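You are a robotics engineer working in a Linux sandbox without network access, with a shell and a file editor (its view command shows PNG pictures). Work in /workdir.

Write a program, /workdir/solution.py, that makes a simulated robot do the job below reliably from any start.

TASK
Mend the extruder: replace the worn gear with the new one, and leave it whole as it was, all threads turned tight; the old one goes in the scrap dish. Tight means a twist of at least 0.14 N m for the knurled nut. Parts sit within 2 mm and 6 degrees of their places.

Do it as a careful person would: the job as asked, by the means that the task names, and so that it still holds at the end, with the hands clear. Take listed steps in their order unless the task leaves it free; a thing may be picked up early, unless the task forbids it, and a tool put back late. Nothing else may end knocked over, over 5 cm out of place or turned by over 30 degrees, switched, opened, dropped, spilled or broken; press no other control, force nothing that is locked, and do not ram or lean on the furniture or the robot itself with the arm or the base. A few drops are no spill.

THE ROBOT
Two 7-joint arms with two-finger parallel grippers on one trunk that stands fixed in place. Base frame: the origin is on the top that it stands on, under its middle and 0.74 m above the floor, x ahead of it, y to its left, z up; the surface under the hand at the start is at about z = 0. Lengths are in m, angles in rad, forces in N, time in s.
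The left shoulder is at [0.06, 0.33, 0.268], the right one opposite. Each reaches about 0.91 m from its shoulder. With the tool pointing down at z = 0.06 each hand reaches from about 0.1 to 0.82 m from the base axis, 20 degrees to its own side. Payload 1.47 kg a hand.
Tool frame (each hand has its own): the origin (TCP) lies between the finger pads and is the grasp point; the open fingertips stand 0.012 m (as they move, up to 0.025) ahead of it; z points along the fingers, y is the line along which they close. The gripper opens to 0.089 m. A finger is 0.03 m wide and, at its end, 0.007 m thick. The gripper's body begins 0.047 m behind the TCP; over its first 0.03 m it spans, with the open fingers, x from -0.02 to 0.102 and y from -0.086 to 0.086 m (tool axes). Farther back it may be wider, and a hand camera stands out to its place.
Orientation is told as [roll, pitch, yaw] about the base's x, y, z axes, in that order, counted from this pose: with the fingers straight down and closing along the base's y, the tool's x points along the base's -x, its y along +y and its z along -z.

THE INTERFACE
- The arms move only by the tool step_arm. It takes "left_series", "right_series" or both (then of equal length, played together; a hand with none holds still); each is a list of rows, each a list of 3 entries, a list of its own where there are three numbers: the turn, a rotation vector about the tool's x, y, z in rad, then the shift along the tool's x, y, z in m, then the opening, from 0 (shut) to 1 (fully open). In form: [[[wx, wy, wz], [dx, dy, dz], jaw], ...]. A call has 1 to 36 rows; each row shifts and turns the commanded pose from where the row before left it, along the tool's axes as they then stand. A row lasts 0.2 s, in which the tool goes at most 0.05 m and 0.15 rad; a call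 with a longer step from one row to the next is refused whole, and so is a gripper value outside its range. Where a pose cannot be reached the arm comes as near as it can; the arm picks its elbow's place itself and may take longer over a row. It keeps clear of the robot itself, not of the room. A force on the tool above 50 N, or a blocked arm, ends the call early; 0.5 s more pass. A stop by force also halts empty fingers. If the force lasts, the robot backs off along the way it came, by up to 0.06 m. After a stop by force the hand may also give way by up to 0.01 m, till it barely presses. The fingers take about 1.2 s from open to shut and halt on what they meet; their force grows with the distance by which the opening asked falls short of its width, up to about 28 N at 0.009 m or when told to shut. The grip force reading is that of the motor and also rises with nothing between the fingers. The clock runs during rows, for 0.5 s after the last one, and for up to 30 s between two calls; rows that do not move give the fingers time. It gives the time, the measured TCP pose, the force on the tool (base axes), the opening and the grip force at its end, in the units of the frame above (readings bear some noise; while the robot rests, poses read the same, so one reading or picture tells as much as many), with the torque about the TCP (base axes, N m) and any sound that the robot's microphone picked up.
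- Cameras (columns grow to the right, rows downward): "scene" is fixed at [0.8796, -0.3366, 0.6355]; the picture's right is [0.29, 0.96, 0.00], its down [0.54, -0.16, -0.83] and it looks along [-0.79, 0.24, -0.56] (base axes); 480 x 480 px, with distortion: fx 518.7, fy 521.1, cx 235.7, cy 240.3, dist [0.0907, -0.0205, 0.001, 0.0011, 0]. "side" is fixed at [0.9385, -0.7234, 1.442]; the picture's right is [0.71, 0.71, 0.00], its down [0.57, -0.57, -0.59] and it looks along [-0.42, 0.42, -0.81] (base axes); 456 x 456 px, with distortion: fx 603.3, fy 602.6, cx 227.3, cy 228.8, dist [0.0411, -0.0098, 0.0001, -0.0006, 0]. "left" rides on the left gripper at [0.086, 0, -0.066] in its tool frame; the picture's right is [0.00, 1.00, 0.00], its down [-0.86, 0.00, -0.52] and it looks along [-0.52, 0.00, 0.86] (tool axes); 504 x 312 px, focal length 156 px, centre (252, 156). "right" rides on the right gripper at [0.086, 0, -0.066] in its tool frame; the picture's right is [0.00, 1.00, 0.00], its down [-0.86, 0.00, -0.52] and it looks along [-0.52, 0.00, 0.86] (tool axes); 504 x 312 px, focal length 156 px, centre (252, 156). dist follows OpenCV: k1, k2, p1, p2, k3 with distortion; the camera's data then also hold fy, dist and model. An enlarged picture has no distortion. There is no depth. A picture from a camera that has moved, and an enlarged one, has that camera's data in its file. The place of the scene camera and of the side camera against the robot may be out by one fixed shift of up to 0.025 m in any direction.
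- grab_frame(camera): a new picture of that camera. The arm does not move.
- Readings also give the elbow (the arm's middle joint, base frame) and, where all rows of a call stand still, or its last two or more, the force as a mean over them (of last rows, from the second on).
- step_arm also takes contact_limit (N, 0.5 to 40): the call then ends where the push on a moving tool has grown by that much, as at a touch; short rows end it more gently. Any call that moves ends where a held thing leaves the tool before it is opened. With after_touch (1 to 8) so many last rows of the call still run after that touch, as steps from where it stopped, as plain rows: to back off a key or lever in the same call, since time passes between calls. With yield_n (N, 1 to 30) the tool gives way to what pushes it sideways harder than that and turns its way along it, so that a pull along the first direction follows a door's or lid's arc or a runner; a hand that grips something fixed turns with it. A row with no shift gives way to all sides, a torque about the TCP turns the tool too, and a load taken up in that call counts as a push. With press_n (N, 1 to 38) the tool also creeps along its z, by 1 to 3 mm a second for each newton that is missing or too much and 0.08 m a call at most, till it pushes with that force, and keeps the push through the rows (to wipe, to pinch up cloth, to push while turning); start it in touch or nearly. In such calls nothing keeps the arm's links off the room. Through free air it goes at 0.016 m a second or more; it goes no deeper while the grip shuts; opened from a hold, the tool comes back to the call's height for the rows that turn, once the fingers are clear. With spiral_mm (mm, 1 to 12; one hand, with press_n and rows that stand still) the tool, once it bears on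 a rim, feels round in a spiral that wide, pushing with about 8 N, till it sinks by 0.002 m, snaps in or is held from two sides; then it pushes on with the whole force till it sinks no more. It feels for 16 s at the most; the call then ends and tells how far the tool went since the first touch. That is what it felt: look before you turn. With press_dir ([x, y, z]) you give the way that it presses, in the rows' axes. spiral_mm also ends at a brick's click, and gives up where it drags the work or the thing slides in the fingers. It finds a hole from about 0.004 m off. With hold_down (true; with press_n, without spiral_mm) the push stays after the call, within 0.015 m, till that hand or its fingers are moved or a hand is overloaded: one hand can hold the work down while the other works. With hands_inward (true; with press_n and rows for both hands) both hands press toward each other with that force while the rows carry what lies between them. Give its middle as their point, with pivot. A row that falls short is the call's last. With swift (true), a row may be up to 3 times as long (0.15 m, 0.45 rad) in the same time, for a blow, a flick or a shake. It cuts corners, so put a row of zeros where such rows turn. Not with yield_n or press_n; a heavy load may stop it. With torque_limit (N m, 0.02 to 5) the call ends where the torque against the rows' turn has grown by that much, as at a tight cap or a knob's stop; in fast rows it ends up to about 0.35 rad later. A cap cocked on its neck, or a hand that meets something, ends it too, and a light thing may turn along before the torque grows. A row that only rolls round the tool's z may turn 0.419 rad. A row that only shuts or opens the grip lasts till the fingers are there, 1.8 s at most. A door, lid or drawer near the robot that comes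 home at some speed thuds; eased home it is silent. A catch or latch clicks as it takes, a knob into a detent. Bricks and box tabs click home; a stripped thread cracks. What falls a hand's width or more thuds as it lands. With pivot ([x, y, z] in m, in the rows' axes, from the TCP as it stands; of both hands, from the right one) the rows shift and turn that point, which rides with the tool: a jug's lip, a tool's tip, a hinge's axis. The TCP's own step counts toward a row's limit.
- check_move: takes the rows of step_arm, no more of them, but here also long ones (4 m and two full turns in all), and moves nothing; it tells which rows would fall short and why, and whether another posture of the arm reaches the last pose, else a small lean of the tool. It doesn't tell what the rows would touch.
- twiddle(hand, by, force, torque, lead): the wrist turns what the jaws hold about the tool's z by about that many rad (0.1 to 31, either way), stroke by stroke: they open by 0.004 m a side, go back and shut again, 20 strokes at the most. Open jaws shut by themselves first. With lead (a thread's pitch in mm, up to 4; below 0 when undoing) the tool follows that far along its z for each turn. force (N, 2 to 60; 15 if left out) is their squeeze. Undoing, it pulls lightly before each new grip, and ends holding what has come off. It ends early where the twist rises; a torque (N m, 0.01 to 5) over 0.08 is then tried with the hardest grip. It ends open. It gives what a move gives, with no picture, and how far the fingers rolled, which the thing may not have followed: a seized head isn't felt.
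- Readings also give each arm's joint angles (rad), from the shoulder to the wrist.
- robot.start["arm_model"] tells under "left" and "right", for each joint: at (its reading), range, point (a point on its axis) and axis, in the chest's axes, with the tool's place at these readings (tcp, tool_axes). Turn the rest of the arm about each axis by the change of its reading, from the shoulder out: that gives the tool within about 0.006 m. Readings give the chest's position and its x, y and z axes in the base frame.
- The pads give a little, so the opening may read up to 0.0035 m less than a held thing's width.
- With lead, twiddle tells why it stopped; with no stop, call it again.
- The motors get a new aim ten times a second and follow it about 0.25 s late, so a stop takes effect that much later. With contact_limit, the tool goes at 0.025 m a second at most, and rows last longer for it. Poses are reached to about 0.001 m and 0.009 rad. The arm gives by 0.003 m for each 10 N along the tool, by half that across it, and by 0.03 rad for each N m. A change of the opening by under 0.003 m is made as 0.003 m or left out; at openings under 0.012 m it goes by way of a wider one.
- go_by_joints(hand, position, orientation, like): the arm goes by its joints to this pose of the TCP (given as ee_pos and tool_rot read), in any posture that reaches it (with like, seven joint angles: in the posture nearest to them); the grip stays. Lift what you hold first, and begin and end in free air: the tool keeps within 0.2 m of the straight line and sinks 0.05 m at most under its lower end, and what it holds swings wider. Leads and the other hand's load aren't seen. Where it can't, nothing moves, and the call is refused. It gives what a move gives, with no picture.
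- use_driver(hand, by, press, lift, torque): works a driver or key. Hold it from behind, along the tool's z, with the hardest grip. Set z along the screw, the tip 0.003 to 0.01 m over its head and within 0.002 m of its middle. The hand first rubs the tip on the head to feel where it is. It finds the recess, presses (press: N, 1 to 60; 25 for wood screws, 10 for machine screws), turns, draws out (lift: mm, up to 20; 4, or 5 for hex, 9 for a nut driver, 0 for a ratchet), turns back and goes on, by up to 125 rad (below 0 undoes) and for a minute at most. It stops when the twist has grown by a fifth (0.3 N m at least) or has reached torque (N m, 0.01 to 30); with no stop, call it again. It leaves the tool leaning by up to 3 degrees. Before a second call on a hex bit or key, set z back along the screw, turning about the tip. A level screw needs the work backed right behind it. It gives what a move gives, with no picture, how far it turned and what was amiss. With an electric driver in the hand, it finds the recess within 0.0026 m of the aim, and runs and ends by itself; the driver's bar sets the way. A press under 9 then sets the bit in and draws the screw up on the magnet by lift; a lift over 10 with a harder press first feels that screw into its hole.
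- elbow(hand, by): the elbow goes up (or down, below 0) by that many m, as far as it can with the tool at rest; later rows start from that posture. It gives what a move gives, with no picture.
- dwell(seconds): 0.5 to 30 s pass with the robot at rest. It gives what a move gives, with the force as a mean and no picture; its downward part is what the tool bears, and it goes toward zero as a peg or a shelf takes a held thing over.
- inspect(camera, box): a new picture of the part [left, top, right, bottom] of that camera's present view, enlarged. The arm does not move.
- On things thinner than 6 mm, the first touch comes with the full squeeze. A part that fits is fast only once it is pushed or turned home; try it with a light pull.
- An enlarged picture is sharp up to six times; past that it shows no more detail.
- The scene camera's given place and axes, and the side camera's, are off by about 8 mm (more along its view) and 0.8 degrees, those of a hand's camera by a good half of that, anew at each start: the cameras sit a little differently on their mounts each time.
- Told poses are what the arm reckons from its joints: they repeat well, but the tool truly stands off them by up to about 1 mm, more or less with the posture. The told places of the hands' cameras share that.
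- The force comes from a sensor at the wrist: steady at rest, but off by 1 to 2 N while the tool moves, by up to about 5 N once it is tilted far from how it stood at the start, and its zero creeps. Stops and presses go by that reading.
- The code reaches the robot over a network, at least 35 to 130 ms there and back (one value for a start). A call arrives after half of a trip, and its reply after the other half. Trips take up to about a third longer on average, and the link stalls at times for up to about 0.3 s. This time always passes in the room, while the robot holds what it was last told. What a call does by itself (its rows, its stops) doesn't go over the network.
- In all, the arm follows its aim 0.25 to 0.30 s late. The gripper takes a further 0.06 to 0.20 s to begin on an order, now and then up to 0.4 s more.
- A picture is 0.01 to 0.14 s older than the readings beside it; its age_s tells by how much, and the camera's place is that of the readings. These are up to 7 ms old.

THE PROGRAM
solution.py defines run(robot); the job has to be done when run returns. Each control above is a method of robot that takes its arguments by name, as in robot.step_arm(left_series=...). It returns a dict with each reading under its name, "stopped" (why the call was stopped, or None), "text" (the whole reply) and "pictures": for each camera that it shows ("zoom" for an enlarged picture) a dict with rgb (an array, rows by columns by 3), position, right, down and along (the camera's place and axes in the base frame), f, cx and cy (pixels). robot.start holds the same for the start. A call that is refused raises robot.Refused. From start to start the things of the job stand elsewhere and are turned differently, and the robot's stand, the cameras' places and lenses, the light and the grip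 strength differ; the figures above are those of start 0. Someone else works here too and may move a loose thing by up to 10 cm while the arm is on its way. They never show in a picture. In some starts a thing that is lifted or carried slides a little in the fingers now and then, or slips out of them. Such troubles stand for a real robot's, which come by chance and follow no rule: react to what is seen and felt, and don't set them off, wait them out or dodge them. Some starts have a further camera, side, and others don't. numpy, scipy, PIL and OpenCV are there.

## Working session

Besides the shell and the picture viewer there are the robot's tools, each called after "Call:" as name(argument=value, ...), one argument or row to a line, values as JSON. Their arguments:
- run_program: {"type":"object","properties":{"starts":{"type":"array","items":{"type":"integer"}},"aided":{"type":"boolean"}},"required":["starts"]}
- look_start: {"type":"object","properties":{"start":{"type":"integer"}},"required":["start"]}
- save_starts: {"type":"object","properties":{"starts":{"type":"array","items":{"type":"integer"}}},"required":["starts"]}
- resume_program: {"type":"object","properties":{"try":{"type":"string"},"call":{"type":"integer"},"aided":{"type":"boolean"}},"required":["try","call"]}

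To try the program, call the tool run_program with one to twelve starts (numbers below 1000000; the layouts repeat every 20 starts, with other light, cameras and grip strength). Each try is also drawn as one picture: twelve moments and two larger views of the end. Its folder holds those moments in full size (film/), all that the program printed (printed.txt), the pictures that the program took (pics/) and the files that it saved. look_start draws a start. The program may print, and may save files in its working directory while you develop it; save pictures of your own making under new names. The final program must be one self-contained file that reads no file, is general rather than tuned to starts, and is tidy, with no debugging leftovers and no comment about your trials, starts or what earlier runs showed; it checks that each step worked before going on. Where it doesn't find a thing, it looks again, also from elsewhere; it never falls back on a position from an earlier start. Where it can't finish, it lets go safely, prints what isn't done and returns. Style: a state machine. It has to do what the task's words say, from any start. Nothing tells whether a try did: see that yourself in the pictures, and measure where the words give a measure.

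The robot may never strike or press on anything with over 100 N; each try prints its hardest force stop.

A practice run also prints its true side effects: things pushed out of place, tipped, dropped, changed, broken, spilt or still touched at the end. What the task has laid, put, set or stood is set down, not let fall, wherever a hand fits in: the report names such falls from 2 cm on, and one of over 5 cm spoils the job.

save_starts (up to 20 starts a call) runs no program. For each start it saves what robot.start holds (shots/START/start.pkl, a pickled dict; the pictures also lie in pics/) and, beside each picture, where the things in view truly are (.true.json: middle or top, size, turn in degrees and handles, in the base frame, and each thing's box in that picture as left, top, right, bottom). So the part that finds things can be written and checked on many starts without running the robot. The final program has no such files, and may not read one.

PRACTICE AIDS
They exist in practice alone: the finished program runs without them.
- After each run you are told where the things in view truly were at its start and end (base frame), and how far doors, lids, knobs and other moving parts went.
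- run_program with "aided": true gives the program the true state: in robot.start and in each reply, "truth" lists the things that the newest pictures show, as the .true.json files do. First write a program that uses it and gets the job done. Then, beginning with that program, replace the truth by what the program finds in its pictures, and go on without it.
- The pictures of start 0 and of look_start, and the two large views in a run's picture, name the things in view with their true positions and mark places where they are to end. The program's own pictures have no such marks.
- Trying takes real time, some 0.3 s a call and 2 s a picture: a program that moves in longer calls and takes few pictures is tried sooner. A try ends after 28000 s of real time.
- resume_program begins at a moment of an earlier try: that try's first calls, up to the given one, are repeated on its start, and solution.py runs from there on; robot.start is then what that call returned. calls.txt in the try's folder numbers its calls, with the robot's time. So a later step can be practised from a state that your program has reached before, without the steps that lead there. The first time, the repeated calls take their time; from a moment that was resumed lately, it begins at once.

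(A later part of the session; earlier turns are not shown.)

```bash
cd /workdir && wc -l src/*.py && cat dev/build.sh && cat dev/log.py && ls runs/016_start0 | head -50
```

```text
   73 src/a_head.py
  106 src/b_shapes.py
  151 src/c_vision.py
  128 src/d_hand.py
   91 src/e_find.py
  367 src/f_cell.py
  375 src/g_job.py
 1291 total
#!/bin/sh
# build.sh [final]
cd /workdir
if [ "$1" = final ]; then cat src/[a-g]_*.py > solution.py; else cat src/[a-g]_*.py dev/log.py $1 > solution.py; fi
python3 -c "import ast;ast.parse(open('solution.py').read())" && wc -l solution.py


# ======================= development logging (not part of the final program)
import pickle, time, functools, traceback, os
np.set_printoptions(precision=4,suppress=True,linewidth=200)
_LOG=open('log.txt','w'); _S={'t':0,'n':0,'ex':1,'job':None,'fmax':0}
os.makedirs('v',exist_ok=True)
def ps(T): return f"{np.round(place(T)*1000,2)} yaw {np.degrees(heading(T)):.1f} tilt {np.round(np.degrees(T[:2,2]),1)}"
def log(*a): print(f"{_S['t']:7.1f}",*a,file=_LOG,flush=True)
def _wrap(cls,name,after=None,before=None):
    f=getattr(cls,name) if isinstance(cls,type) else cls[name]
    @functools.wraps(f)
    def g(*a,**k):
        if before: before(*a,**k)
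        r=f(*a,**k)
        if after: after(r,*a,**k)
        return r
    if isinstance(cls,type): setattr(cls,name,g)
    else: cls[name]=g
def _read(r,h,reply):
    _S['t']=reply['clock']; e=reply[h.side+'_elbow']; _S['ex']=min(_S['ex'],e[0]); h.q=np.array(reply[h.side+'_joint angles']); h.text=reply['text']
    extra=[l for l in reply['text'].split('\n') if l and not l.startswith(('left_','right_','chest','clock','stopped'))]
    log('     .',h.side[0],np.round(place(h.tool)*1000,1),f'y{heading(h.tool):.2f} wr{h.wrist:.2f} q3 {h.q[2]:.2f} ex{e[0]:.2f} F',h.force,'Tz',h.torque[2],'w',h.width,(h.stopped or '')[:150].replace('the force on the tool changed by as much as was asked; the commanded pose now lies on the row','FORCE')[:110],str(extra)[:200] if extra else '')
_wrap(Hand,'read',_read)
def _look(v,h,*a):
    _S['n']+=1; v.n=_S['n']
    cv2.imwrite(f"v/{v.n:04d}.png",v.rgb[:,:,::-1].astype(np.uint8))
    pickle.dump(dict(f=v.f,cx=v.centre[0]+.5,cy=v.centre[1]+.5,position=place(v.told),right=v.told[:3,0],down=v.told[:3,1],along=v.told[:3,2],mount=h.mount),open(f"v/{v.n:04d}.pkl",'wb'))
_wrap(Hand,'look',_look)
def _kn(k): return 'NUT' if k is NUT else 'GEAR' if k is GEAR else 'COVER' if k is COVER else 'FRAME'
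_wrap(Bench,'accept',lambda r,b,t,v,f: log('   accept',t.name,f'v{v.n}',r,f'q{f.quality:.2f}',ps(f.pose)))
_wrap(Bench,'measure_grip',lambda r,b: log('   grip',b.held.name,f"v{_S['n']}",r,f"q{_S['q']:.2f}",ps(FLIP@b.grip),'| at',np.round(place(b.hand.tool@b.grip)*1000,2)))
def _pd(r,v,k,*a,**kw): _S['q']=r.quality
_wrap(globals(),'pin_down',_pd)
_wrap(globals(),'detect',lambda r,v,k,*a,**kw: log('   detect',_kn(k),f'v{v.n}',f'q{r.quality:.2f}',ps(r.pose)))
_wrap(globals(),'calibrate',lambda r,V,F: log('   calibrated',np.round(place(r[0])*1000,2),turn_of(r[0]),ps(r[1]),f'misfit {r[2]:.2f}'))
_wrap(globals(),'patch',lambda r,v,c,*a: log('   patch',c,f"v{getattr(v,'n',0)}",f'q{r.quality:.2f}',ps(r.pose) if r.pose is not None else ''))
_wrap(Bench,'free_spot',lambda r,b,t: log('   spot',t.name,r))
_wrap(Bench,'map_table',lambda r,b: cv2.imwrite(f"room{_S['n']}.png",np.clip(b.room[1]*2500+60*(b.room[1]>0),0,255).astype(np.uint8)))
_wrap(Bench,'aim',None,lambda b,at,yaw: log('  AIM',np.round(at*1000,2)))
_wrap(Bench,'thread_on',lambda r,b,seat,*a,**k: log('  caught at',round(b.height_over(seat)*1000,2)),lambda b,seat,*a,**k: log('  THREAD_ON',np.round(seat*1000,2)))
_wrap(Bench,'push_home',lambda r,b,seat,*a,**k: log('  home at',round(b.height_over(seat)*1000,2)))
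_wrap(Bench,'hunt',None,lambda b,t,near: log('  HUNT',t.name,near))
_wrap(Job,'find_studs',lambda r,j: log('   stud',np.round(r*1000,2),'by cover',np.round(j.nut_seat(j.stud)*1000,2)))
def _before(j,action):
    log('STATE',action.__name__,j.stud,'min elbow x',_S['ex'])
    hs=j.hands; rb=j.robot
    try:
        j.robot=None
        for h in hs: h.robot=None
        pickle.dump((j,action.__name__),open(f"state_{_S['t']:07.1f}_{action.__name__}.pkl",'wb'))
    finally:
        j.robot=rb
        for h in hs: h.robot=rb
_attempt=Job.attempt
def _attempt2(j,action):
    log('STATE',action.__name__,j.stud,'min elbow x',_S['ex'])
    @functools.wraps(action)
    def a():
        try: return action()
        except Exception as e: log('TROUBLE',action.__name__,repr(e)); raise
    return _attempt(j,a)
Job.attempt=_attempt2
calls.txt
film
film.png
log.txt
pics
printed.txt
room16.png
solution.py
v
```

```bash
cd /workdir && cat src/a_head.py src/b_shapes.py src/c_vision.py
```

```text
"""Mend the extruder: nuts and cover off, worn gear to the scrap dish, new gear in, cover on, nuts tight.

One hand does the work. Its camera is first calibrated on the cover. Parts are found by fitting
models of their edges to enlarged pictures, on the table as well as between the fingers.
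Lengths are in metres; a pose is a 4 x 4 matrix; a part's origin is the middle of its top face.
"""
from collections import Counter, namedtuple
from enum import Enum

import cv2
import numpy as np
from scipy import ndimage
from scipy.spatial.transform import Rotation

MM = 0.001
TURN = 2 * np.pi
X, Y, UP = np.eye(3)


# ---------------------------------------------------------------- poses

def rotvec(v):
    return cv2.Rodrigues(np.asarray(v, float))[0]


def turn_of(R):
    return Rotation.from_matrix(R[:3, :3]).as_rotvec()


def pose(at=(0, 0, 0), yaw=0.0, R=None):
    T = np.eye(4)
    T[:3, :3] = rotvec(UP * yaw) if R is None else R
    T[:3, 3] = at
    return T


def apply(T, points):
    return np.asarray(points) @ T[:3, :3].T + T[:3, 3]


def place(T):
    return T[:3, 3].copy()


def heading(T):
    return np.arctan2(-T[0, 1], T[1, 1])


def tilt(T):
    return np.arccos(np.clip(T[2, 2], -1, 1))


def length(v):
    return np.linalg.norm(v, axis=-1)


def unit(v):
    return v / (length(v)[..., None] + 1e-12)


def flat(v):
    return np.asarray(v) * (1, 1, 0)


def radial(angle):
    return np.stack([np.cos(angle), np.sin(angle), np.zeros_like(angle)], -1)


def wrap(angle, period=TURN):
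    return (angle + period / 2) % period - period / 2


inverse = np.linalg.inv


# ---------------------------------------------------------------- the parts' edges
# An edge model takes the camera's place in the part's frame and gives points with their tangents.

STUD_X, STUD_TOP, STUD_RADIUS = 37 * MM, 5 * MM, 2.5 * MM
PIN_X, PIN_TOP = 6 * MM, -11.7 * MM
COVER_HALF = np.array([46, 23]) * MM
COVER_HEIGHT = 8 * MM
NUT_HEIGHT, KNURL_HEIGHT = 13 * MM, 10 * MM
GEAR_HEIGHT, DISC_HEIGHT = 17 * MM, 9 * MM
GEAR_SEAT = np.array([PIN_X, 0, -9 * MM])
GEAR_TEETH, NUT_KNURLS = 34, 24


def join(*edges):
    return tuple(np.concatenate(column) for column in zip(*edges))


def ring(centre, radius, count):
    out = radial(np.arange(count) * TURN / count)
    return centre + radius * out, np.cross(UP, out)


def line(a, b, step):
    a, b = np.asarray(a, float), np.asarray(b, float)
    count = max(2, round(length(b - a) / step))
    return a + np.outer((np.arange(count) + 0.5) / count, b - a), np.tile(unit(b - a), (count, 1))


def box(half, z, step, corner=1.5 * MM):
    hx, hy = half
    sides = [((hx, corner - hy, z), (hx, hy - corner, z)), ((hx - corner, hy, z), (corner - hx, hy, z))]
    return join(*(line(np.multiply(a, s), np.multiply(b, s), step)
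                  for a, b in sides for s in ((1, 1, 1), (-1, -1, 1))))


def teeth(count, root, tip, stations):
    """Both flanks of every tooth; root and tip are (radius, half width)."""
    out = radial(np.arange(count) * TURN / count)
    side = np.cross(UP, out)
    return join(*((out * (root[0] + s * (tip[0] - root[0])) + sign * side * (root[1] + s * (tip[1] - root[1])),
                   unit(out * (tip[0] - root[0]) + sign * side * (tip[1] - root[1])))
                  for s in stations for sign in (1, -1)))


def rod(a, b, radius, eye, step):
    """The two outlines of a cylinder as seen from the eye."""
    a, b = np.asarray(a, float), np.asarray(b, float)
    side = radius * unit(np.cross(b - a, eye - (a + b) / 2))
    return join(line(a + side, b + side, step), line(a - side, b - side, step))


def facing(edges, eye, least=0.5):
    """The points of a round outline on the side toward the eye."""
    keep = unit(flat(edges[0])) @ unit(eye) > least * length(flat(unit(eye))) + 0.1
    return edges[0][keep], edges[1][keep]


def lowered(edges, depth):
    return edges[0] - depth * UP, edges[1]


def cover_edges(eye):
    points, along = top = box(COVER_HALF, 0, 2 * MM)
    near = ((eye - points) * np.cross(along, UP)).sum(1) > 0.01
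    windows = [ring(X * x, 9 * MM, 24) for x in (-13 * MM, 13 * MM)]
    return join(top, lowered((points[near], along[near]), COVER_HEIGHT), *windows)


def nut_rough(eye):
    rim = ring(0, 10.7 * MM, 40)
    return join(rim, lowered(facing(rim, eye), KNURL_HEIGHT), ring(0, 2.75 * MM, 24))


def nut_edges(eye):
    rim = teeth(NUT_KNURLS, (10.37 * MM, 1.3 * MM), (11.07 * MM, 0), (0.35, 0.65))
    return join(rim, lowered(facing(rim, eye), KNURL_HEIGHT), ring(0, 2.75 * MM, 40))


def gear_rough(eye):
    rim = ring(0, 17 * MM, 48)
    return join(rim, lowered(facing(rim, eye), DISC_HEIGHT), ring(0, 2.6 * MM, 16))


def gear_edges(eye):
    rim = teeth(GEAR_TEETH, (15.77 * MM, 1.25 * MM), (18.2 * MM, 0.25 * MM), (0.35, 0.65))
    roots = tuple(column[1::2] for column in ring(0, 15.93 * MM, 2 * GEAR_TEETH))
    return join(rim, roots, ring(0, 17.95 * MM, GEAR_TEETH), ring(0, 2.6 * MM, 40))


def stud_edges(eye, at=np.zeros(3), foot=0.5 * MM):
    """A stud that stands at that point of the cover's top, from the height foot upward."""
    return join(rod(at + foot * UP, at + (STUD_TOP - 0.8 * MM) * UP, STUD_RADIUS, eye, 0.5 * MM),
                ring(at + STUD_TOP * UP, 1.7 * MM, 12))


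def frame_edges(eye):
    """The opened extruder. Its origin is where the middle of the cover's top belongs."""
    tubes = [rod((a * MM, 8.5 * MM, -23 * MM), (b * MM, 8.5 * MM, -23 * MM), 2 * MM, eye, 2 * MM)
             for a, b in ((-52, -7), (19, 52))]
    studs = [stud_edges(eye, X * x, -7 * MM) for x in (-STUD_X, STUD_X)]
    return join(*studs, *tubes,
                ring(np.array([6, 13.5, -19.7]) * MM, 5.5 * MM, 24),
                ring(np.array([PIN_X, 0, PIN_TOP]), 1.7 * MM, 16),
                box((45 * MM, 22.5 * MM), -26.5 * MM, 4 * MM))


# ---------------------------------------------------------------- fitting edges to pictures

def sample(image, uv, how=cv2.INTER_LINEAR):
    uv = uv.astype(np.float32)
    return cv2.remap(image, uv[..., 0], uv[..., 1], how)


class View:
    """A picture with its camera; mount is the correction of the camera's told pose."""

    def __init__(self, picture, mount=np.eye(4)):
        self.rgb = picture['rgb'].astype(np.float32)
        self.tone = np.sqrt(self.rgb + 10) / 12
        self.size = np.array(self.rgb.shape[1::-1])
        self.f = picture['f']
        self.centre = np.array([picture['cx'], picture['cy']]) - 0.5
        u, _, v = np.linalg.svd(np.stack([picture['right'], picture['down'], picture['along']], 1))
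        self.told = pose(picture['position'], R=u @ v)
        self.flows = {}
        self.correct(mount)

    def correct(self, mount):
        camera = self.told @ mount
        self.axes, self.eye = camera[:3, :3], place(camera)

    def project(self, points):
        q = (points - self.eye) @ self.axes
        return self.centre + self.f * q[..., :2] / np.maximum(q[..., 2:], MM)

    def ray(self, uv):
        q = (np.asarray(uv) - self.centre) / self.f
        return np.concatenate([q, np.ones_like(q[..., :1])], -1) @ self.axes.T

    def onto(self, uv, z):
        ray = self.ray(uv)
        return self.eye + ray * (z - self.eye[2]) / np.minimum(ray[..., 2:], -1e-3)

    def scale(self, point):
        """Pixels to the metre at that point."""
        return self.f / max((point - self.eye) @ self.axes[:, 2], MM)

    def flow(self, blur):
        """The direction of the edges as a double-angle vector, near length 1 on a clear edge."""
        blur = round(blur * 2) / 2
        if blur not in self.flows:
            smooth = cv2.GaussianBlur(self.tone, (0, 0), blur)
            gx, gy = (cv2.Sobel(smooth, -1, *order, scale=1 / 8) for order in ((1, 0), (0, 1)))
            xx, yy, xy = (gx * gx).sum(2), (gy * gy).sum(2), (gx * gy).sum(2)
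            self.flows[blur] = np.dstack([xx - yy, 2 * xy]) / (xx + yy + (0.02 / blur) ** 2)[..., None]
        return self.flows[blur]

    def outline(self, model, T):
        """The model's points in the room, their pixels and their normals in the picture."""
        points, along = model(apply(inverse(T), self.eye))
        points, along = apply(T, points), along @ T[:3, :3].T
        uv = self.project(points)
        return points, uv, unit((self.project(points + 0.1 * MM * along) - uv)[:, ::-1] * (1, -1))

    def match(self, model, T, reach):
        """Looks across each of the model's edges, reach pixels either way, for an edge that runs alike."""
        points, uv, normal = self.outline(model, T)
        steps = np.arange(-reach - 2.5, reach + 2.6, 0.5)
        profile = sample(self.tone, uv[:, None] + steps[:, None] * normal[:, None], cv2.INTER_CUBIC)
        slope = length(ndimage.gaussian_filter1d(profile, 1.2, axis=1, order=1, mode='nearest'))[:, 4:-4]
        steps = steps[5:-5]
        peaks = slope[:, 1:-1] * (slope[:, 1:-1] >= np.maximum(slope[:, :-2], slope[:, 2:]))
        k, i = (peaks * np.exp(-0.5 * (steps / reach) ** 2)).argmax(1), np.arange(len(uv))
        a, b, c = slope[i, k], slope[i, k + 1], slope[i, k + 2]
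        found = uv + normal * (steps[k] + 0.25 * (a - c) / np.minimum(a - 2 * b + c, -1e-6))[:, None]
        alike = (sample(self.flow(1), found[None])[0] * doubled(normal)).sum(1) > 0.1
        ok = (peaks[i, k] > 0.006) & alike & ((uv > 3) & (uv < self.size - 4)).all(1)
        return Match(self, apply(inverse(T), points[ok]), found[ok], normal[ok], len(uv))


class Match(namedtuple('Match', 'view points found normal sought')):
    def misfit(self, T):
        """The misfit in pixels, its slope with a shift of each point, and the points in the room."""
        view, points = self.view, apply(T, self.points)
        uv = view.project(points)
        inward = -(self.normal * (uv - view.centre)).sum(1) / view.f
        depth = (points - view.eye) @ view.axes[:, 2]
        slope = np.c_[self.normal, inward] @ view.axes.T * (view.f / depth)[:, None]
        return ((uv - self.found) * self.normal).sum(1), slope, points


Fit = namedtuple('Fit', 'quality pose')


def doubled(normal):
    return np.stack([normal[:, 0] ** 2 - normal[:, 1] ** 2, 2 * normal[:, 0] * normal[:, 1]], 1)


def nudged(T, step):
    """Shifts a pose and turns it about its own origin."""
    return pose(place(T) + step[:3], R=rotvec(step[3:]) @ T[:3, :3])


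def solve(slopes, misfit, tolerance, stiffness=0.0, strain=0.0):
    """One robust least-squares step, held back by springs of that stiffness."""
    weighted = slopes.T / (1 + (misfit / tolerance) ** 2)
    springs = np.eye(slopes.shape[1]) * stiffness
    return -np.linalg.solve(weighted @ slopes + springs, weighted @ misfit + stiffness * strain)


def quality(views, model, T):
    """The share of the model's edges that the pictures show just there."""
    matches = [view.match(model, T, 1.5) for view in views]
    return sum((abs(m.misfit(T)[0]) < 0.8).sum() for m in matches) / sum(m.sought for m in matches)


def refine(views, model, T, play, axes=np.eye(3), reaches=(4, 2.5, 1.5)):
    """Fits a pose to the edges near it; play says how far it may shift along and turn about the axes."""
    basis = np.kron(np.eye(2), axes) * play
    moved = np.zeros(6)
    for reach in reaches:
        matches = [view.match(model, T, reach) for view in views]
        for _ in range(3):
            misfit, slope, points = join(*(m.misfit(T) for m in matches))
            slopes = np.c_[slope, np.cross(points - place(T), slope)] @ basis
            step = solve(slopes, misfit, reach / 3, 2.0, moved)
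            T, moved = nudged(T, basis @ step), moved + step
    return Fit(quality(views, model, T), T)


def search(view, model, guesses, shifts, step, keep=3):
    """Tries every guess at every shift; gives the best poses that differ."""
    flow = view.flow(max(1, 0.5 * step * view.scale(place(guesses[0]))))
    found = []
    for T in guesses:
        points, _, normal = view.outline(model, T)
        score = (sample(flow, view.project(points + shifts[:, None])) * doubled(normal)).sum(2).mean(1)
        for _ in range(keep):
            best = score.argmax()
            found.append(Fit(score[best], nudged(T, np.r_[shifts[best], 0, 0, 0])))
            score[length(shifts - shifts[best]) < 3 * step] = -1
    return sorted(found, key=lambda fit: -fit.quality)[:keep]


def grid(*spans):
    """All sums of steps along (direction, half range, step)."""
    shifts = np.zeros((1, 3))
    for direction, half, step in spans:
        count = round(half / step)
        shifts = (shifts[:, None] + np.outer(np.arange(-count, count + 1) * step, direction)).reshape(-1, 3)
    return shifts


def best(fits):
    return max(fits, key=lambda fit: fit.quality)
```

```bash
cd /workdir && cat src/d_hand.py src/e_find.py
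```

```text
# ---------------------------------------------------------------- the hand

FLIP = pose(R=np.diag([-1.0, 1.0, -1.0]))
CAMERA = pose((0.0863, 0, -0.0655), R=rotvec(Y * -0.5443) @ rotvec(UP * TURN / 4))
FULL_OPENING = 0.0887
WRIST_LIMIT = 2.45
STILL = [0.0, 0.0, 0.0]


class Trouble(Exception):
    """A step has not worked; the text says what was seen or felt."""


def pointing_down(at, yaw, pitch=0.0):
    return pose(at, R=rotvec(UP * yaw) @ rotvec(Y * pitch)) @ FLIP


def raised(T, by):
    return pose(UP * by) @ T


class Hand:
    def __init__(self, robot, side):
        self.robot, self.side = robot, side
        self.sign = 1 if side == 'left' else -1
        self.shoulder = np.array([0.06, 0.33 * self.sign, 0.268])
        self.mount = np.eye(4)
        self.read(robot.start)
        self.lens = self.look()
        self.opening = min(self.width, FULL_OPENING)

    def read(self, reply):
        def reading(name):
            return np.array(reply[f'{self.side}_{name}'], float)
        self.tool = pose(reading('ee_pos'), R=Rotation.from_euler('xyz', reading('tool_rot')).as_matrix()) @ FLIP
        self.force, self.torque = reading('contact_force'), reading('wrist_torque')
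        self.width = float(reading('grip_width'))
        self.wrist = reading('joint angles')[6] * self.sign
        self.stopped = reply.get('stopped')
        return reply

    def play(self, steps, **options):
        """Plays (turn, shift) steps and tells whether all ran. Only a call with a limit may end early."""
        jaw = self.opening / FULL_OPENING
        rows = [[[float(x) for x in turn], [float(x) for x in shift], jaw] for turn, shift in steps]
        for first in range(0, len(rows), 36):
            self.read(self.robot.step_arm(**{f'{self.side}_series': rows[first:first + 36]}, **options))
            if self.stopped and not options:
                raise Trouble(self.stopped)
            if self.stopped:
                return False
        return True

    def follow(self, poses, **options):
        steps = [inverse(a) @ b for a, b in zip(poses, poses[1:])]
        return self.play([(turn_of(step), place(step)) for step in steps], **options)

    def move(self, goal, step=0.04, **options):
        """Goes straight to a pose that is near in its turn."""
        shift, turn = place(goal) - place(self.tool), turn_of(goal @ inverse(self.tool))
        count = int(max(length(shift) / step, length(turn) / 0.14)) + 1
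        return self.follow([nudged(self.tool, np.r_[shift, turn] * i / count) for i in range(count + 1)], **options)

    def rise(self, by, step=0.04, **options):
        return self.move(raised(self.tool, by), step, **options)

    def bearing(self, at):
        return np.arctan2(at[1] - self.shoulder[1], at[0] - self.shoulder[0])

    def wrist_for(self, at, yaw):
        """About how the wrist stands when the hand is at that place with that yaw."""
        return wrap(yaw - self.bearing(at) - np.pi)

    def yaw_for(self, at, wrist):
        return self.bearing(at) + np.pi + wrist

    def travel(self, goal, **options):
        """Goes straight to a pose, turning the way round that the wrist allows."""
        start = self.tool
        middle = self.yaw_for(place(start), self.wrist)
        yaws = (middle + wrap(heading(start) - middle),
                self.yaw_for(place(goal), self.wrist_for(place(goal), heading(goal))))
        leans = [turn_of(inverse(pointing_down(STILL, yaw)) @ T) for yaw, T in zip(yaws, (start, goal))]
        a, b = (np.r_[place(T), yaw, lean] for T, yaw, lean in zip((start, goal), yaws, leans))
        count = int(max(length((b - a)[:3]) / 0.04, (abs(b - a)[3] + length((b - a)[4:])) / 0.14)) + 1
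        way = np.linspace(a, b, count + 1)
        return self.follow([pointing_down(w[:3], w[3]) @ pose(R=rotvec(w[4:])) for w in way], **options)

    def spin(self, by, lead=0.0, step=0.41, **options):
        """Rolls about the tool's axis, anticlockwise from above, and rises by lead with each turn."""
        count = int(abs(by) / step) + 1
        return self.play([(-UP * by / count, -UP * lead * by / count / TURN)] * count, **options)

    def grip(self, opening):
        self.opening = opening
        self.play([(STILL, STILL)])

    def look(self, points=None):
        """A picture, enlarged on the points if there are any. The camera's place also tells the tool's."""
        if points is None:
            picture = self.robot.grab_frame(camera=self.side)['pictures'][self.side]
        else:
            seen = apply(inverse(self.tool @ CAMERA @ self.mount), points)
            size = self.lens.size
            uv = size / 2 + self.lens.f * seen[:, :2] / np.maximum(seen[:, 2:], MM)
            half = np.clip((np.ptp(uv, axis=0) / size).max(), 1 / 6, 1) * size / 2
            middle = np.clip((uv.min(0) + uv.max(0)) / 2, half, size - half)
            window = [int(round(x)) for x in np.r_[middle - half, middle + half]]
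            picture = self.robot.inspect(camera=self.side, box=window)['pictures']['zoom']
        view = View(picture, self.mount)
        self.tool = view.told @ inverse(CAMERA)
        return view

    def ease_to(self, goal):
        """A small move that always ends from the same side, so that the joints' play repeats."""
        self.follow([self.tool, pose(np.array([1.5, 1.5, 2]) * MM) @ goal, goal])

    def twiddle(self, **options):
        self.read(self.robot.twiddle(hand=self.side, **options))
        self.opening = self.width
        return self.stopped or ''


def around(T, half, below=0.0, above=0.0):
    """The corners of a box round a part."""
    return apply(T, [(x, y, z) for x in (-half[0], half[0]) for y in (-half[1], half[1]) for z in (-below, above)])


# ---------------------------------------------------------------- finding parts in pictures

Kind = namedtuple('Kind', 'edges rough turns step half height width above opening')
NUT = Kind(nut_edges, nut_rough, np.arange(5) * TURN / NUT_KNURLS / 5, 0.5 * MM, np.array([11, 11]) * MM,
           NUT_HEIGHT, width=22 * MM, above=15 * MM, opening=34 * MM)
GEAR = Kind(gear_edges, gear_rough, np.arange(5) * TURN / GEAR_TEETH / 5, 0.5 * MM, np.array([18, 18]) * MM,
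            GEAR_HEIGHT, width=34.3 * MM, above=18 * MM, opening=46 * MM)
COVER = Kind(cover_edges, cover_edges, np.arange(-3, 4) * 0.03, MM, COVER_HALF,
             COVER_HEIGHT, width=46 * MM, above=17 * MM, opening=60 * MM)
FRAME = Kind(frame_edges, frame_edges, np.arange(-3, 4) * 0.03, MM, np.array([53, 23]) * MM,
             83.7 * MM, width=None, above=None, opening=None)

SEEN, CLEARLY_SEEN = 0.58, 0.75
FREE = np.array([5 * MM] * 3 + [0.2] * 3)
STANDING = np.array([5 * MM, 5 * MM, 0, 0, 0, 0.2])
DISH_SIZE, DISH_RIM = 75 * MM, 25 * MM
LEANING = np.radians(38)


def pin_down(view, kind, guess, span=2 * MM, depth=4 * MM, leans=(np.zeros(3),), play=FREE):
    """The part's exact pose, from a guess that is good to within span."""
    guesses = [nudged(guess, np.r_[0, 0, 0, lean]) @ pose(yaw=turn) for lean in leans for turn in kind.turns]
    shifts = grid((view.axes[:, 0], span, kind.step), (view.axes[:, 1], span, kind.step),
                  (unit(place(guess) - view.eye), depth, 4 * kind.step))
    if not play[2]:
        shifts = grid((X, span, kind.step), (Y, span, kind.step))
    return best(refine([view], kind.edges, fit.pose, play, reaches=(3, 2, 1.5))
                for fit in search(view, kind.edges, guesses, shifts, kind.step))


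def detect(view, kind, guesses, span, depth=4 * MM):
    """The part's exact pose, from rough guesses at how and where it lies."""
    step = 1.5 * MM
    rough = search(view, kind.rough, guesses, grid((X, span, step), (Y, span, step)), step)
    fit = best(pin_down(view, kind, guess.pose, depth=depth) for guess in rough)
    if fit.quality < CLEARLY_SEEN:
        leans = grid((X, 0.12, 0.12), (Y, 0.12, 0.12))
        fit = best([fit] + [pin_down(view, kind, guess.pose, 1.5 * MM, depth, leans) for guess in rough[:2]])
    return fit


def colour_masks(view):
    """Where the picture is the cover's red, the dish's green and the board's blue."""
    rgb = cv2.GaussianBlur(view.rgb, (0, 0), 0.8) + 8
    greyish = rgb[(rgb.max(2) < 1.35 * rgb.min(2)) & (rgb.min(2) > 50) & (rgb.max(2) < 250)]
    cast = np.median(greyish / greyish.mean(1, keepdims=True), axis=0) if len(greyish) else 1
    r, g, b = np.moveaxis(rgb / cast, 2, 0)
    return {'red': (r > 1.6 * g) & (g - b < 0.2 * (r - g)),
            'green': (g > 1.18 * r) & (g > 1.18 * b),
            'blue': (b > 1.25 * r) & (b > 1.08 * g)}


def patch(view, colour, z, size):
    """The patch of that colour, at height z, that is most like a rectangle of that size."""
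    fits = [Fit(0, None)]
    mask = colour_masks(view)[colour].astype(np.uint8)
    for contour in cv2.findContours(mask, cv2.RETR_EXTERNAL, cv2.CHAIN_APPROX_NONE)[0]:
        if len(contour) < 12:
            continue
        centre, sides, angle = cv2.minAreaRect(view.onto(contour[:, 0], z)[:, :2].astype(np.float32))
        ratios = (np.sort(sides)[::-1] + MM) / size
        if np.hypot(*centre) < 0.75 and centre[0] > 0.05:
            yaw = np.radians(angle + 90 * (sides[1] > sides[0]))
            fits.append(Fit(np.minimum(ratios, 1 / ratios).prod(), pose((*centre, z), yaw)))
    return best(fits)


def is_tan(view, T):
    """Whether the gear at that pose has the worn one's colour."""
    r, _, b = np.median(sample(view.rgb, view.project(apply(T, ring(0, 11 * MM, 24)[0]))[None])[0], axis=0)
    return r > 1.4 * b


def calibrate(views, fits):
    """The camera's mount and the cover's pose that explain all views, with the misfit left in pixels."""
    mount, T = np.eye(4), fits[0].pose
    matches = [view.match(cover_edges, fit.pose, 1.5) for view, fit in zip(views, fits)]
    for tolerance in (100, 100, 10, 2, 1, 1):
        rows = []
        for m in matches:
            m.view.correct(mount)
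            misfit, slope, points = m.misfit(T)
            axes, eye = m.view.axes, m.view.eye
            rows.append((np.c_[slope, np.cross(points - place(T), slope),
                               -slope @ axes, -np.cross(points - eye, slope) @ axes], misfit))
        slopes, misfit = join(*rows)
        step = solve(slopes, misfit, tolerance, 1.0)
        T, mount = nudged(T, step[:6]), mount @ nudged(np.eye(4), step[6:])
    return mount, T, max(np.median(abs(misfit)) for _, misfit in rows)
```

```bash
cd /workdir && cat src/f_cell.py
```

```text
# ---------------------------------------------------------------- looking for, taking and placing things

CLEAR = 0.145
NEAREST, FARTHEST = 0.26, 0.67
CELL = 5 * MM
AIMS = [np.zeros(3)] * 2 + [radius * MM * radial(np.array(TURN * k / count))
                            for radius, count in ((0.8, 6), (1.7, 10)) for k in range(count)]


class Thing:
    def __init__(self, name, kind, tan=None):
        self.name, self.kind, self.tan = name, kind, tan
        self.pose = None
        self.yaw = None
        self.bad_yaws = []


class Bench:
    """The working hand with what it knows about the things on the table."""

    def __init__(self, hand, extruder, board, dish):
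        self.hand, self.board, self.dish = hand, board, dish
        self.frame = Thing('extruder', FRAME)
        self.cover = Thing('cover', COVER)
        self.nuts = [Thing('nut', NUT), Thing('nut', NUT)]
        self.old_gear, self.new_gear = Thing('worn gear', GEAR, tan=True), Thing('new gear', GEAR, tan=False)
        self.frame.pose = extruder
        self.table = 0.0
        self.room = None
        self.held = self.grip = None

    # ---- moving

    def go(self, goal):
        """Up, across and, feeling for obstacles, down."""
        hand = self.hand
        if hand.tool[2, 3] < CLEAR - 5 * MM:
            hand.rise(CLEAR - hand.tool[2, 3])
        over = raised(goal, max(0, CLEAR - goal[2, 3]))
        hand.travel(over)
        if goal[2, 3] < CLEAR - MM:
            if length(place(over) - place(hand.tool)) > 4 * MM:
                raise Trouble('the hand cannot reach the place')
            if not hand.move(goal, 0.01, contact_limit=6):
                raise Trouble('the hand met something on its way down')

    def within_reach(self, at):
        """The nearest place that suits the arm."""
        out = flat(at - self.hand.shoulder)
        at = at + unit(out) * (np.clip(length(out), NEAREST, FARTHEST) - length(out))
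        return at + unit(flat(at)) * max(0, 0.2 - length(flat(at)))

    def hover(self, at, height, wrist=0.0):
        at = self.within_reach(flat(at) + UP * height)
        self.go(pointing_down(at, self.hand.yaw_for(at, wrist)))

    def obstacles(self, but):
        """Points on top of all that the hand must keep off."""
        frame = [box((53 * MM, 23 * MM), -21 * MM, 6 * MM)[0], box((60 * MM, 42 * MM), -60 * MM, 6 * MM)[0],
                 ring(np.array([-16.4, 0, -9.5]) * MM, 6 * MM, 6)[0], np.outer((-1, 1), X * STUD_X) + UP * STUD_TOP]
        points = [apply(self.frame.pose, np.concatenate(frame)), ring(UP * 0.03, 0.075, 24)[0], ring(UP, 0.05, 24)[0]]
        if self.dish is not None:
            points.append(apply(self.dish, box((DISH_SIZE / 2,) * 2, 5 * MM, 4 * MM)[0]))
        for thing in self.things(but):
            points.append(apply(thing.pose, box(thing.kind.half, 0, 5 * MM)[0]))
        return np.concatenate(points)

    def things(self, but):
        return [thing for thing in (self.cover, self.old_gear, self.new_gear, *self.nuts)
                if thing is not but and thing.pose is not None]

    def easiest(self, thing, tools):
        """Of these tool poses, the one with most room for the hand and least strain for the wrist."""
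        points, jaw = self.obstacles(thing), thing.kind.opening / 2
        boxes = np.array([(0, 0.016, jaw + 0.009, 0.026), (0, 0.016, jaw + 0.017, 0.008),
                          (0, 0.022, jaw + 0.04, -0.012), (0.05, 0.072, 0.086, -0.045)])

        def merit(tool):
            x, y, z = apply(inverse(tool), points).T[:, :, None]
            room = np.maximum(np.maximum(abs(x - boxes[:, 0]) - boxes[:, 1], abs(y) - boxes[:, 2]), z - boxes[:, 3])
            yaw = heading(tool)
            wrist = abs(self.hand.wrist_for(place(tool), yaw))
            return (min(room.min(), 0.012) / MM - 0.5 * wrist - 100 * (wrist > WRIST_LIMIT)
                    - 100 * abs(tool[2, 1]) + 30 * min(tool[2, 0], 0)
                    - (0 if thing.yaw is None else abs(wrap(yaw - thing.yaw)))
                    - 8 * sum(abs(wrap(yaw - bad, np.pi)) < 0.7 for bad in thing.bad_yaws))
        return max(tools, key=merit)

    def grasp_for(self, thing):
        turns = (0, np.pi) if thing.kind is COVER else np.arange(36) * TURN / 36
        T = thing.pose if tilt(thing.pose) > 0.04 else pose(place(thing.pose), heading(thing.pose))
        return self.easiest(thing, [T @ pose(UP * thing.kind.above, turn) @ FLIP for turn in turns])

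    # ---- looking

    def look_at(self, kind, T, margin):
        return self.hand.look(around(T, kind.half + margin, min(kind.height, 0.03), 5 * MM))

    def accept(self, thing, view, fit):
        """Takes the fit for the thing's pose if it is good and is not another thing's."""
        if fit.quality < SEEN or (thing.tan is not None and is_tan(view, fit.pose) != thing.tan):
            return False
        if thing.kind is NUT and any(other.kind is NUT and length(place(other.pose) - place(fit.pose)) < 0.015
                                     for other in self.things(thing)):
            return False
        thing.pose = fit.pose
        return True

    def see(self, thing, span=0.012):
        """Looks from where the hand is whether the thing lies about where it was."""
        view = self.look_at(thing.kind, thing.pose, span)
        if thing.kind is FRAME:
            fit = pin_down(view, FRAME, thing.pose, span, play=STANDING)
        else:
            fit = pin_down(view, thing.kind, thing.pose, 3 * MM)
            if fit.quality < CLEARLY_SEEN:
                fit = best([fit, detect(view, thing.kind, [thing.pose], span)])
        return self.accept(thing, view, fit)

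    def rests(self, kind):
        """The ways in which a part can lie on a surface at height 0."""
        if kind is COVER or kind is FRAME:
            return [pose(UP * kind.height, yaw) for yaw in np.arange(0, np.pi * (1 + (kind is FRAME)), 0.15)]
        poses = [pose(UP * kind.height)]
        if kind is GEAR:
            poses += [pose(UP * 17.6 * MM, R=rotvec(radial(a) * LEANING)) for a in np.arange(12) * TURN / 12]
        return poses

    def search_round(self, thing, station):
        """Takes an enlarged look at whatever resembles the thing round that point of the table."""
        kind, step = thing.kind, 2 * MM
        view = self.hand.look(around(pose(station), (0.09, 0.09)))
        heights = [0.0] if kind is FRAME else [3 * MM]
        if kind is not FRAME and length(flat(station - place(self.frame.pose))) < 0.12:
            heights += [0.06, 0.08]
        guesses = [pose(view.onto(view.project(station), self.table + z)) @ rest
                   for z in heights for rest in self.rests(kind)]
        tried = []
        for guess in search(view, kind.rough, guesses, grid((X, 0.08, step), (Y, 0.08, step)), step, keep=12):
            if guess.quality > 0.3 and len(tried) < 4 and all(length(place(guess.pose) - p) > 0.015 for p in tried):
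                tried.append(place(guess.pose))
                close = self.look_at(kind, guess.pose, 0.012)
                lift = guess.pose[2, 3] - kind.height
                alike = [pose(flat(tried[-1]) + UP * lift) @ rest for rest in self.rests(kind)]
                if self.accept(thing, close, detect(close, kind, alike, 6 * MM, 0.012)):
                    return True
        return False

    def hunt(self, thing, near):
        """Searches the table outward from a point, from one side and then from two others."""
        stations = grid((X, 0.4, 0.12), (Y, 0.6, 0.12)) + flat(near) + UP * self.table
        stations = [at for at in stations[np.argsort(length(stations - near), kind='stable')]
                    if 0.03 < at[0] < 0.58 and length(self.within_reach(at) - at) < 0.1]
        for wrist, count in ((0, 9), (2, 9), (-2, None), (0, None)):
            for station in stations[:count]:
                self.hover(station, 0.2, wrist)
                if self.search_round(thing, station):
                    return
        raise Trouble(f'the {thing.name} is nowhere to be seen')

    def find(self, thing):
        """Leaves the hand over the thing, turned to take it, with the thing's pose freshly seen."""
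        if thing.pose is None:
            self.hunt(thing, place(self.board))
        for _ in range(3):
            self.go(pointing_down(flat(place(thing.pose)) + UP * CLEAR, heading(self.grasp_for(thing))))
            if self.see(thing):
                return
            self.hunt(thing, place(thing.pose))
        raise Trouble(f'the {thing.name} cannot be seen clearly')

    def find_frame(self):
        """Measures the opened extruder, with the camera well ahead of whatever the hand holds."""
        for turn in (0, np.pi / 2, -np.pi / 2):
            yaw = self.along_frame() + turn
            self.go(pointing_down(flat(place(self.frame.pose)) + UP * CLEAR, yaw) @ pose(-0.06 * X))
            if self.see(self.frame, 6 * MM):
                return
        self.hunt(self.frame, place(self.frame.pose))
        raise Trouble('the extruder has been moved')

    def along_frame(self):
        yaws = heading(self.frame.pose) + np.array([0, np.pi])
        return yaws[abs(self.hand.wrist_for(place(self.frame.pose), yaws)).argmin()]

    def find_colour(self, colour, z, size, near):
        """Brings the camera straight over a coloured thing and measures it from there."""
        for wrist, height in ((0, 0.16), (1.5, 0.16), (0, 0.28), (-1.5, 0.28), (1.5, 0.28), (2.4, 0.28)):
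            for _ in range(3):
                at = self.within_reach(flat(near) + UP * height)
                over = pointing_down(at, self.hand.yaw_for(at, wrist)) @ pose(-0.06 * X)
                self.go(pose(self.within_reach(place(over)), R=over[:3, :3]))
                fit = patch(self.hand.look(), colour, z, size)
                if fit.quality < 0.3:
                    break
                moved, near = length(flat(place(fit.pose) - near)), place(fit.pose)
                if moved < 0.035:
                    fit = patch(self.hand.look(around(fit.pose, (0.07, 0.07))), colour, z, size)
                    if fit.quality > 0.75:
                        return fit.pose
                    break
        raise Trouble(f'no {colour} thing of the right size is to be seen')

    def map_table(self):
        """Notes for each cell of the table how far it is from the nearest thing or edge."""
        cells = (grid((X, 0.3, CELL), (Y, 0.5, CELL)) + (0.3, 0, self.table)).reshape(121, 201, 3)
        bare = np.zeros(cells.shape[:2], bool)
        for wrist in (-1.6, 0, 1.6):
            self.hover(place(self.frame.pose), 0.24, wrist)
            view = self.hand.look()
            tone = np.log(sample(cv2.GaussianBlur(view.rgb, (0, 0), 1), view.project(cells)) + 8)
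            grey = (np.ptp(tone, axis=2) < 0.35) & (tone.min(2) > np.log(50))
            tone -= np.median(tone[grey], axis=0)
            smooth = length(np.dstack(np.gradient(tone.mean(2)))) < 0.06
            bare |= smooth & (np.ptp(tone, axis=2) < 0.1) & (abs(tone.mean(2)) < 0.6)
        self.room = cells, ndimage.distance_transform_edt(np.pad(bare, 1))[1:-1, 1:-1] * CELL

    def free_spot(self, thing):
        """A bare place near the extruder with room for the thing and the fingers."""
        cells, room = self.room
        for other in self.things(thing):
            room = np.minimum(room, length(flat(cells - place(other.pose))) - length(other.kind.half))
        away, reach = length(flat(cells - place(self.frame.pose))), length(flat(cells - self.hand.shoulder))
        need = length(thing.kind.half) + 0.02
        cost = (abs(away - 0.115 - need) - 2 * np.minimum(room - need, 0.025) + 10 * np.maximum(need - room, 0)
                + 3 * np.maximum(abs(reach - 0.46) - 0.13, 0) + 3 * np.maximum(0.23 - length(flat(cells)), 0))
        return cells.reshape(-1, 3)[cost.argmin()]

    # ---- handling

    def close_on(self, thing):
        self.hand.grip(0)
        if abs(self.hand.width - thing.kind.width) > 2.5 * MM:
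            raise Trouble(f'the fingers closed to {self.hand.width / MM:.0f} mm, not on the {thing.name}')

    def surround(self, thing, grasp):
        """Brings the open fingers round the thing and centres them on it."""
        hand, grip = self.hand, inverse(thing.pose) @ grasp
        hand.grip(thing.kind.opening)
        self.go(grasp @ pose(-0.025 * UP))
        if not hand.move(grasp, 5 * MM, contact_limit=4) and length(place(hand.tool) - place(grasp)) > 1.5 * MM:
            raise Trouble(f'a finger met something beside the {thing.name}')
        if not self.see(thing, 6 * MM):
            raise Trouble(f'the {thing.name} is not between the fingers')
        grasp = pose(place(thing.pose @ grip), R=grasp[:3, :3])
        if length(place(grasp) - place(hand.tool)) > 0.7 * MM:
            hand.move(grasp, 2 * MM, contact_limit=4)

    def lift(self, thing):
        """Draws the gripped thing gently off whatever it sits on."""
        grip = inverse(self.hand.tool) @ thing.pose
        top = raised(self.hand.tool, 0.02)
        if not any(self.hand.move(top, 3 * MM, contact_limit=5) for _ in range(2)):
            raise Trouble(f'the {thing.name} does not come free')
        self.held, self.grip = thing, grip
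        self.measure_grip()

    def pick(self, thing):
        if self.held is thing:
            return
        self.find(thing)
        grasp = self.grasp_for(thing)
        thing.bad_yaws.append(heading(grasp))
        self.surround(thing, grasp)
        self.close_on(thing)
        thing.bad_yaws.clear()
        self.lift(thing)

    def measure_grip(self):
        """Checks that the thing is still held, and sees how it lies between the fingers."""
        hand, thing = self.hand, self.held
        if hand.width < thing.kind.width - 4 * MM:
            raise Trouble(f'the {thing.name} has slipped out')
        view = self.look_at(thing.kind, hand.tool @ self.grip, 6 * MM)
        guess = hand.tool @ self.grip
        fit = pin_down(view, thing.kind, guess)
        if fit.quality < CLEARLY_SEEN - 0.1:
            leans = np.outer(np.arange(-5, 6) * 0.1, hand.tool[:3, 1])
            fit = best([fit, pin_down(view, thing.kind, guess, 7 * MM, 8 * MM, leans)])
        if fit.quality > SEEN:
            self.grip = inverse(hand.tool) @ fit.pose
        return fit.quality > SEEN

    def release(self, spare=None):
        thing, self.held = self.held, None
        thing.pose, thing.yaw = self.hand.tool @ self.grip, heading(self.hand.tool)
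        self.hand.grip(thing.kind.opening if spare is None else thing.kind.width + spare)

    def tool_for(self, at, yaw):
        """The tool's pose, with that yaw, that holds the thing level with the middle of its top at that place."""
        tool = pointing_down(STILL, yaw)
        lean = np.cross((tool @ self.grip)[:3, 2], UP)
        tool = pose(R=rotvec(unit(lean) * min(tilt(tool @ self.grip), 0.45))) @ tool
        return pose(at - place(tool @ self.grip)) @ tool

    def set_down(self, spot, yaws, spare=None):
        """Lowers the held thing till it touches, and lets go."""
        hand, thing = self.hand, self.held
        top = spot + UP * thing.kind.height
        yaw = heading(self.easiest(thing, [self.tool_for(top, yaw) for yaw in yaws]))
        self.go(raised(self.tool_for(top, yaw), 0.035))
        self.measure_grip()
        goal = self.tool_for(top, yaw)
        for limit in (3, 6):
            if hand.move(raised(goal, -8 * MM), 3 * MM, contact_limit=limit) or hand.tool[2, 3] < goal[2, 3] + 8 * MM:
                break
        else:
            self.room = None
            raise Trouble(f'the {thing.name} met something before it was down')
        self.release(spare)
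        hand.rise(0.04, 0.01)

    def park(self, thing):
        """Stands the thing on a bare spot of the table."""
        if self.room is None:
            self.map_table()
        self.pick(thing)
        self.set_down(self.free_spot(thing), heading(self.hand.tool) + np.arange(24) * TURN / 24)
        if not self.see(thing) or tilt(thing.pose) > 0.15:
            raise Trouble(f'the {thing.name} does not stand where it was put')

    def aim(self, at, yaw):
        """Brings the middle of the held thing's top to that place, as the camera sees it."""
        for _ in range(3):
            self.hand.ease_to(self.tool_for(at, yaw))
            self.measure_grip()
            if length(flat(at - place(self.hand.tool @ self.grip))) < 0.45 * MM:
                return

    def height_over(self, at):
        return (self.hand.tool @ self.grip)[2, 3] - at[2]

    def thread_on(self, seat, yaw, rim, caught):
        """Feels for the pin or stud. The thing rides at height rim over its seat till it drops below caught."""
        hand, thing = self.hand, self.held
        self.go(self.tool_for(seat + UP * (rim + 4 * MM), yaw))
        for offset in AIMS:
            self.aim(seat + offset + UP * (rim + 1.5 * MM), yaw)
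            hand.rise(caught - 2 * MM - self.height_over(seat), MM, contact_limit=3)
            if self.height_over(seat) < caught:
                return
            hand.rise(rim + 2 * MM - self.height_over(seat), 2 * MM)
        raise Trouble(f'the {thing.name} does not find its way on')

    def push_home(self, seat, wiggle=0.0):
        """Slides the threaded thing down on to its seat, giving way to what pushes it aside."""
        hand = self.hand
        for attempt, limit in enumerate((4, 5, 6, 8, 8, 10)):
            hand.rise(-2 * MM - self.height_over(seat), 2 * MM, contact_limit=limit)
            if self.height_over(seat) < MM:
                return
            hand.move(pose(flat(hand.force) * 0.2 * MM) @ hand.tool @ pose(yaw=wiggle * (-1) ** (attempt // 2)))
        raise Trouble(f'the {self.held.name} sticks {self.height_over(seat) / MM:.0f} mm over its seat')

    def recover(self):
        """Gets the hand out of trouble and up into free air, with what it still holds."""
        hand = self.hand
        if self.held is not None and hand.width < self.held.kind.width - 4 * MM:
            self.release()
        if self.held is None:
            hand.grip(min(max(hand.opening, hand.width + 8 * MM), FULL_OPENING))
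        if hand.tool[2, 3] < CLEAR and not hand.rise(CLEAR - hand.tool[2, 3], 5 * MM, contact_limit=8):
            if self.held is not None and hand.tool[2, 3] < CLEAR - 0.02:
                self.release()
            hand.rise(CLEAR - hand.tool[2, 3], 5 * MM, contact_limit=15)
```

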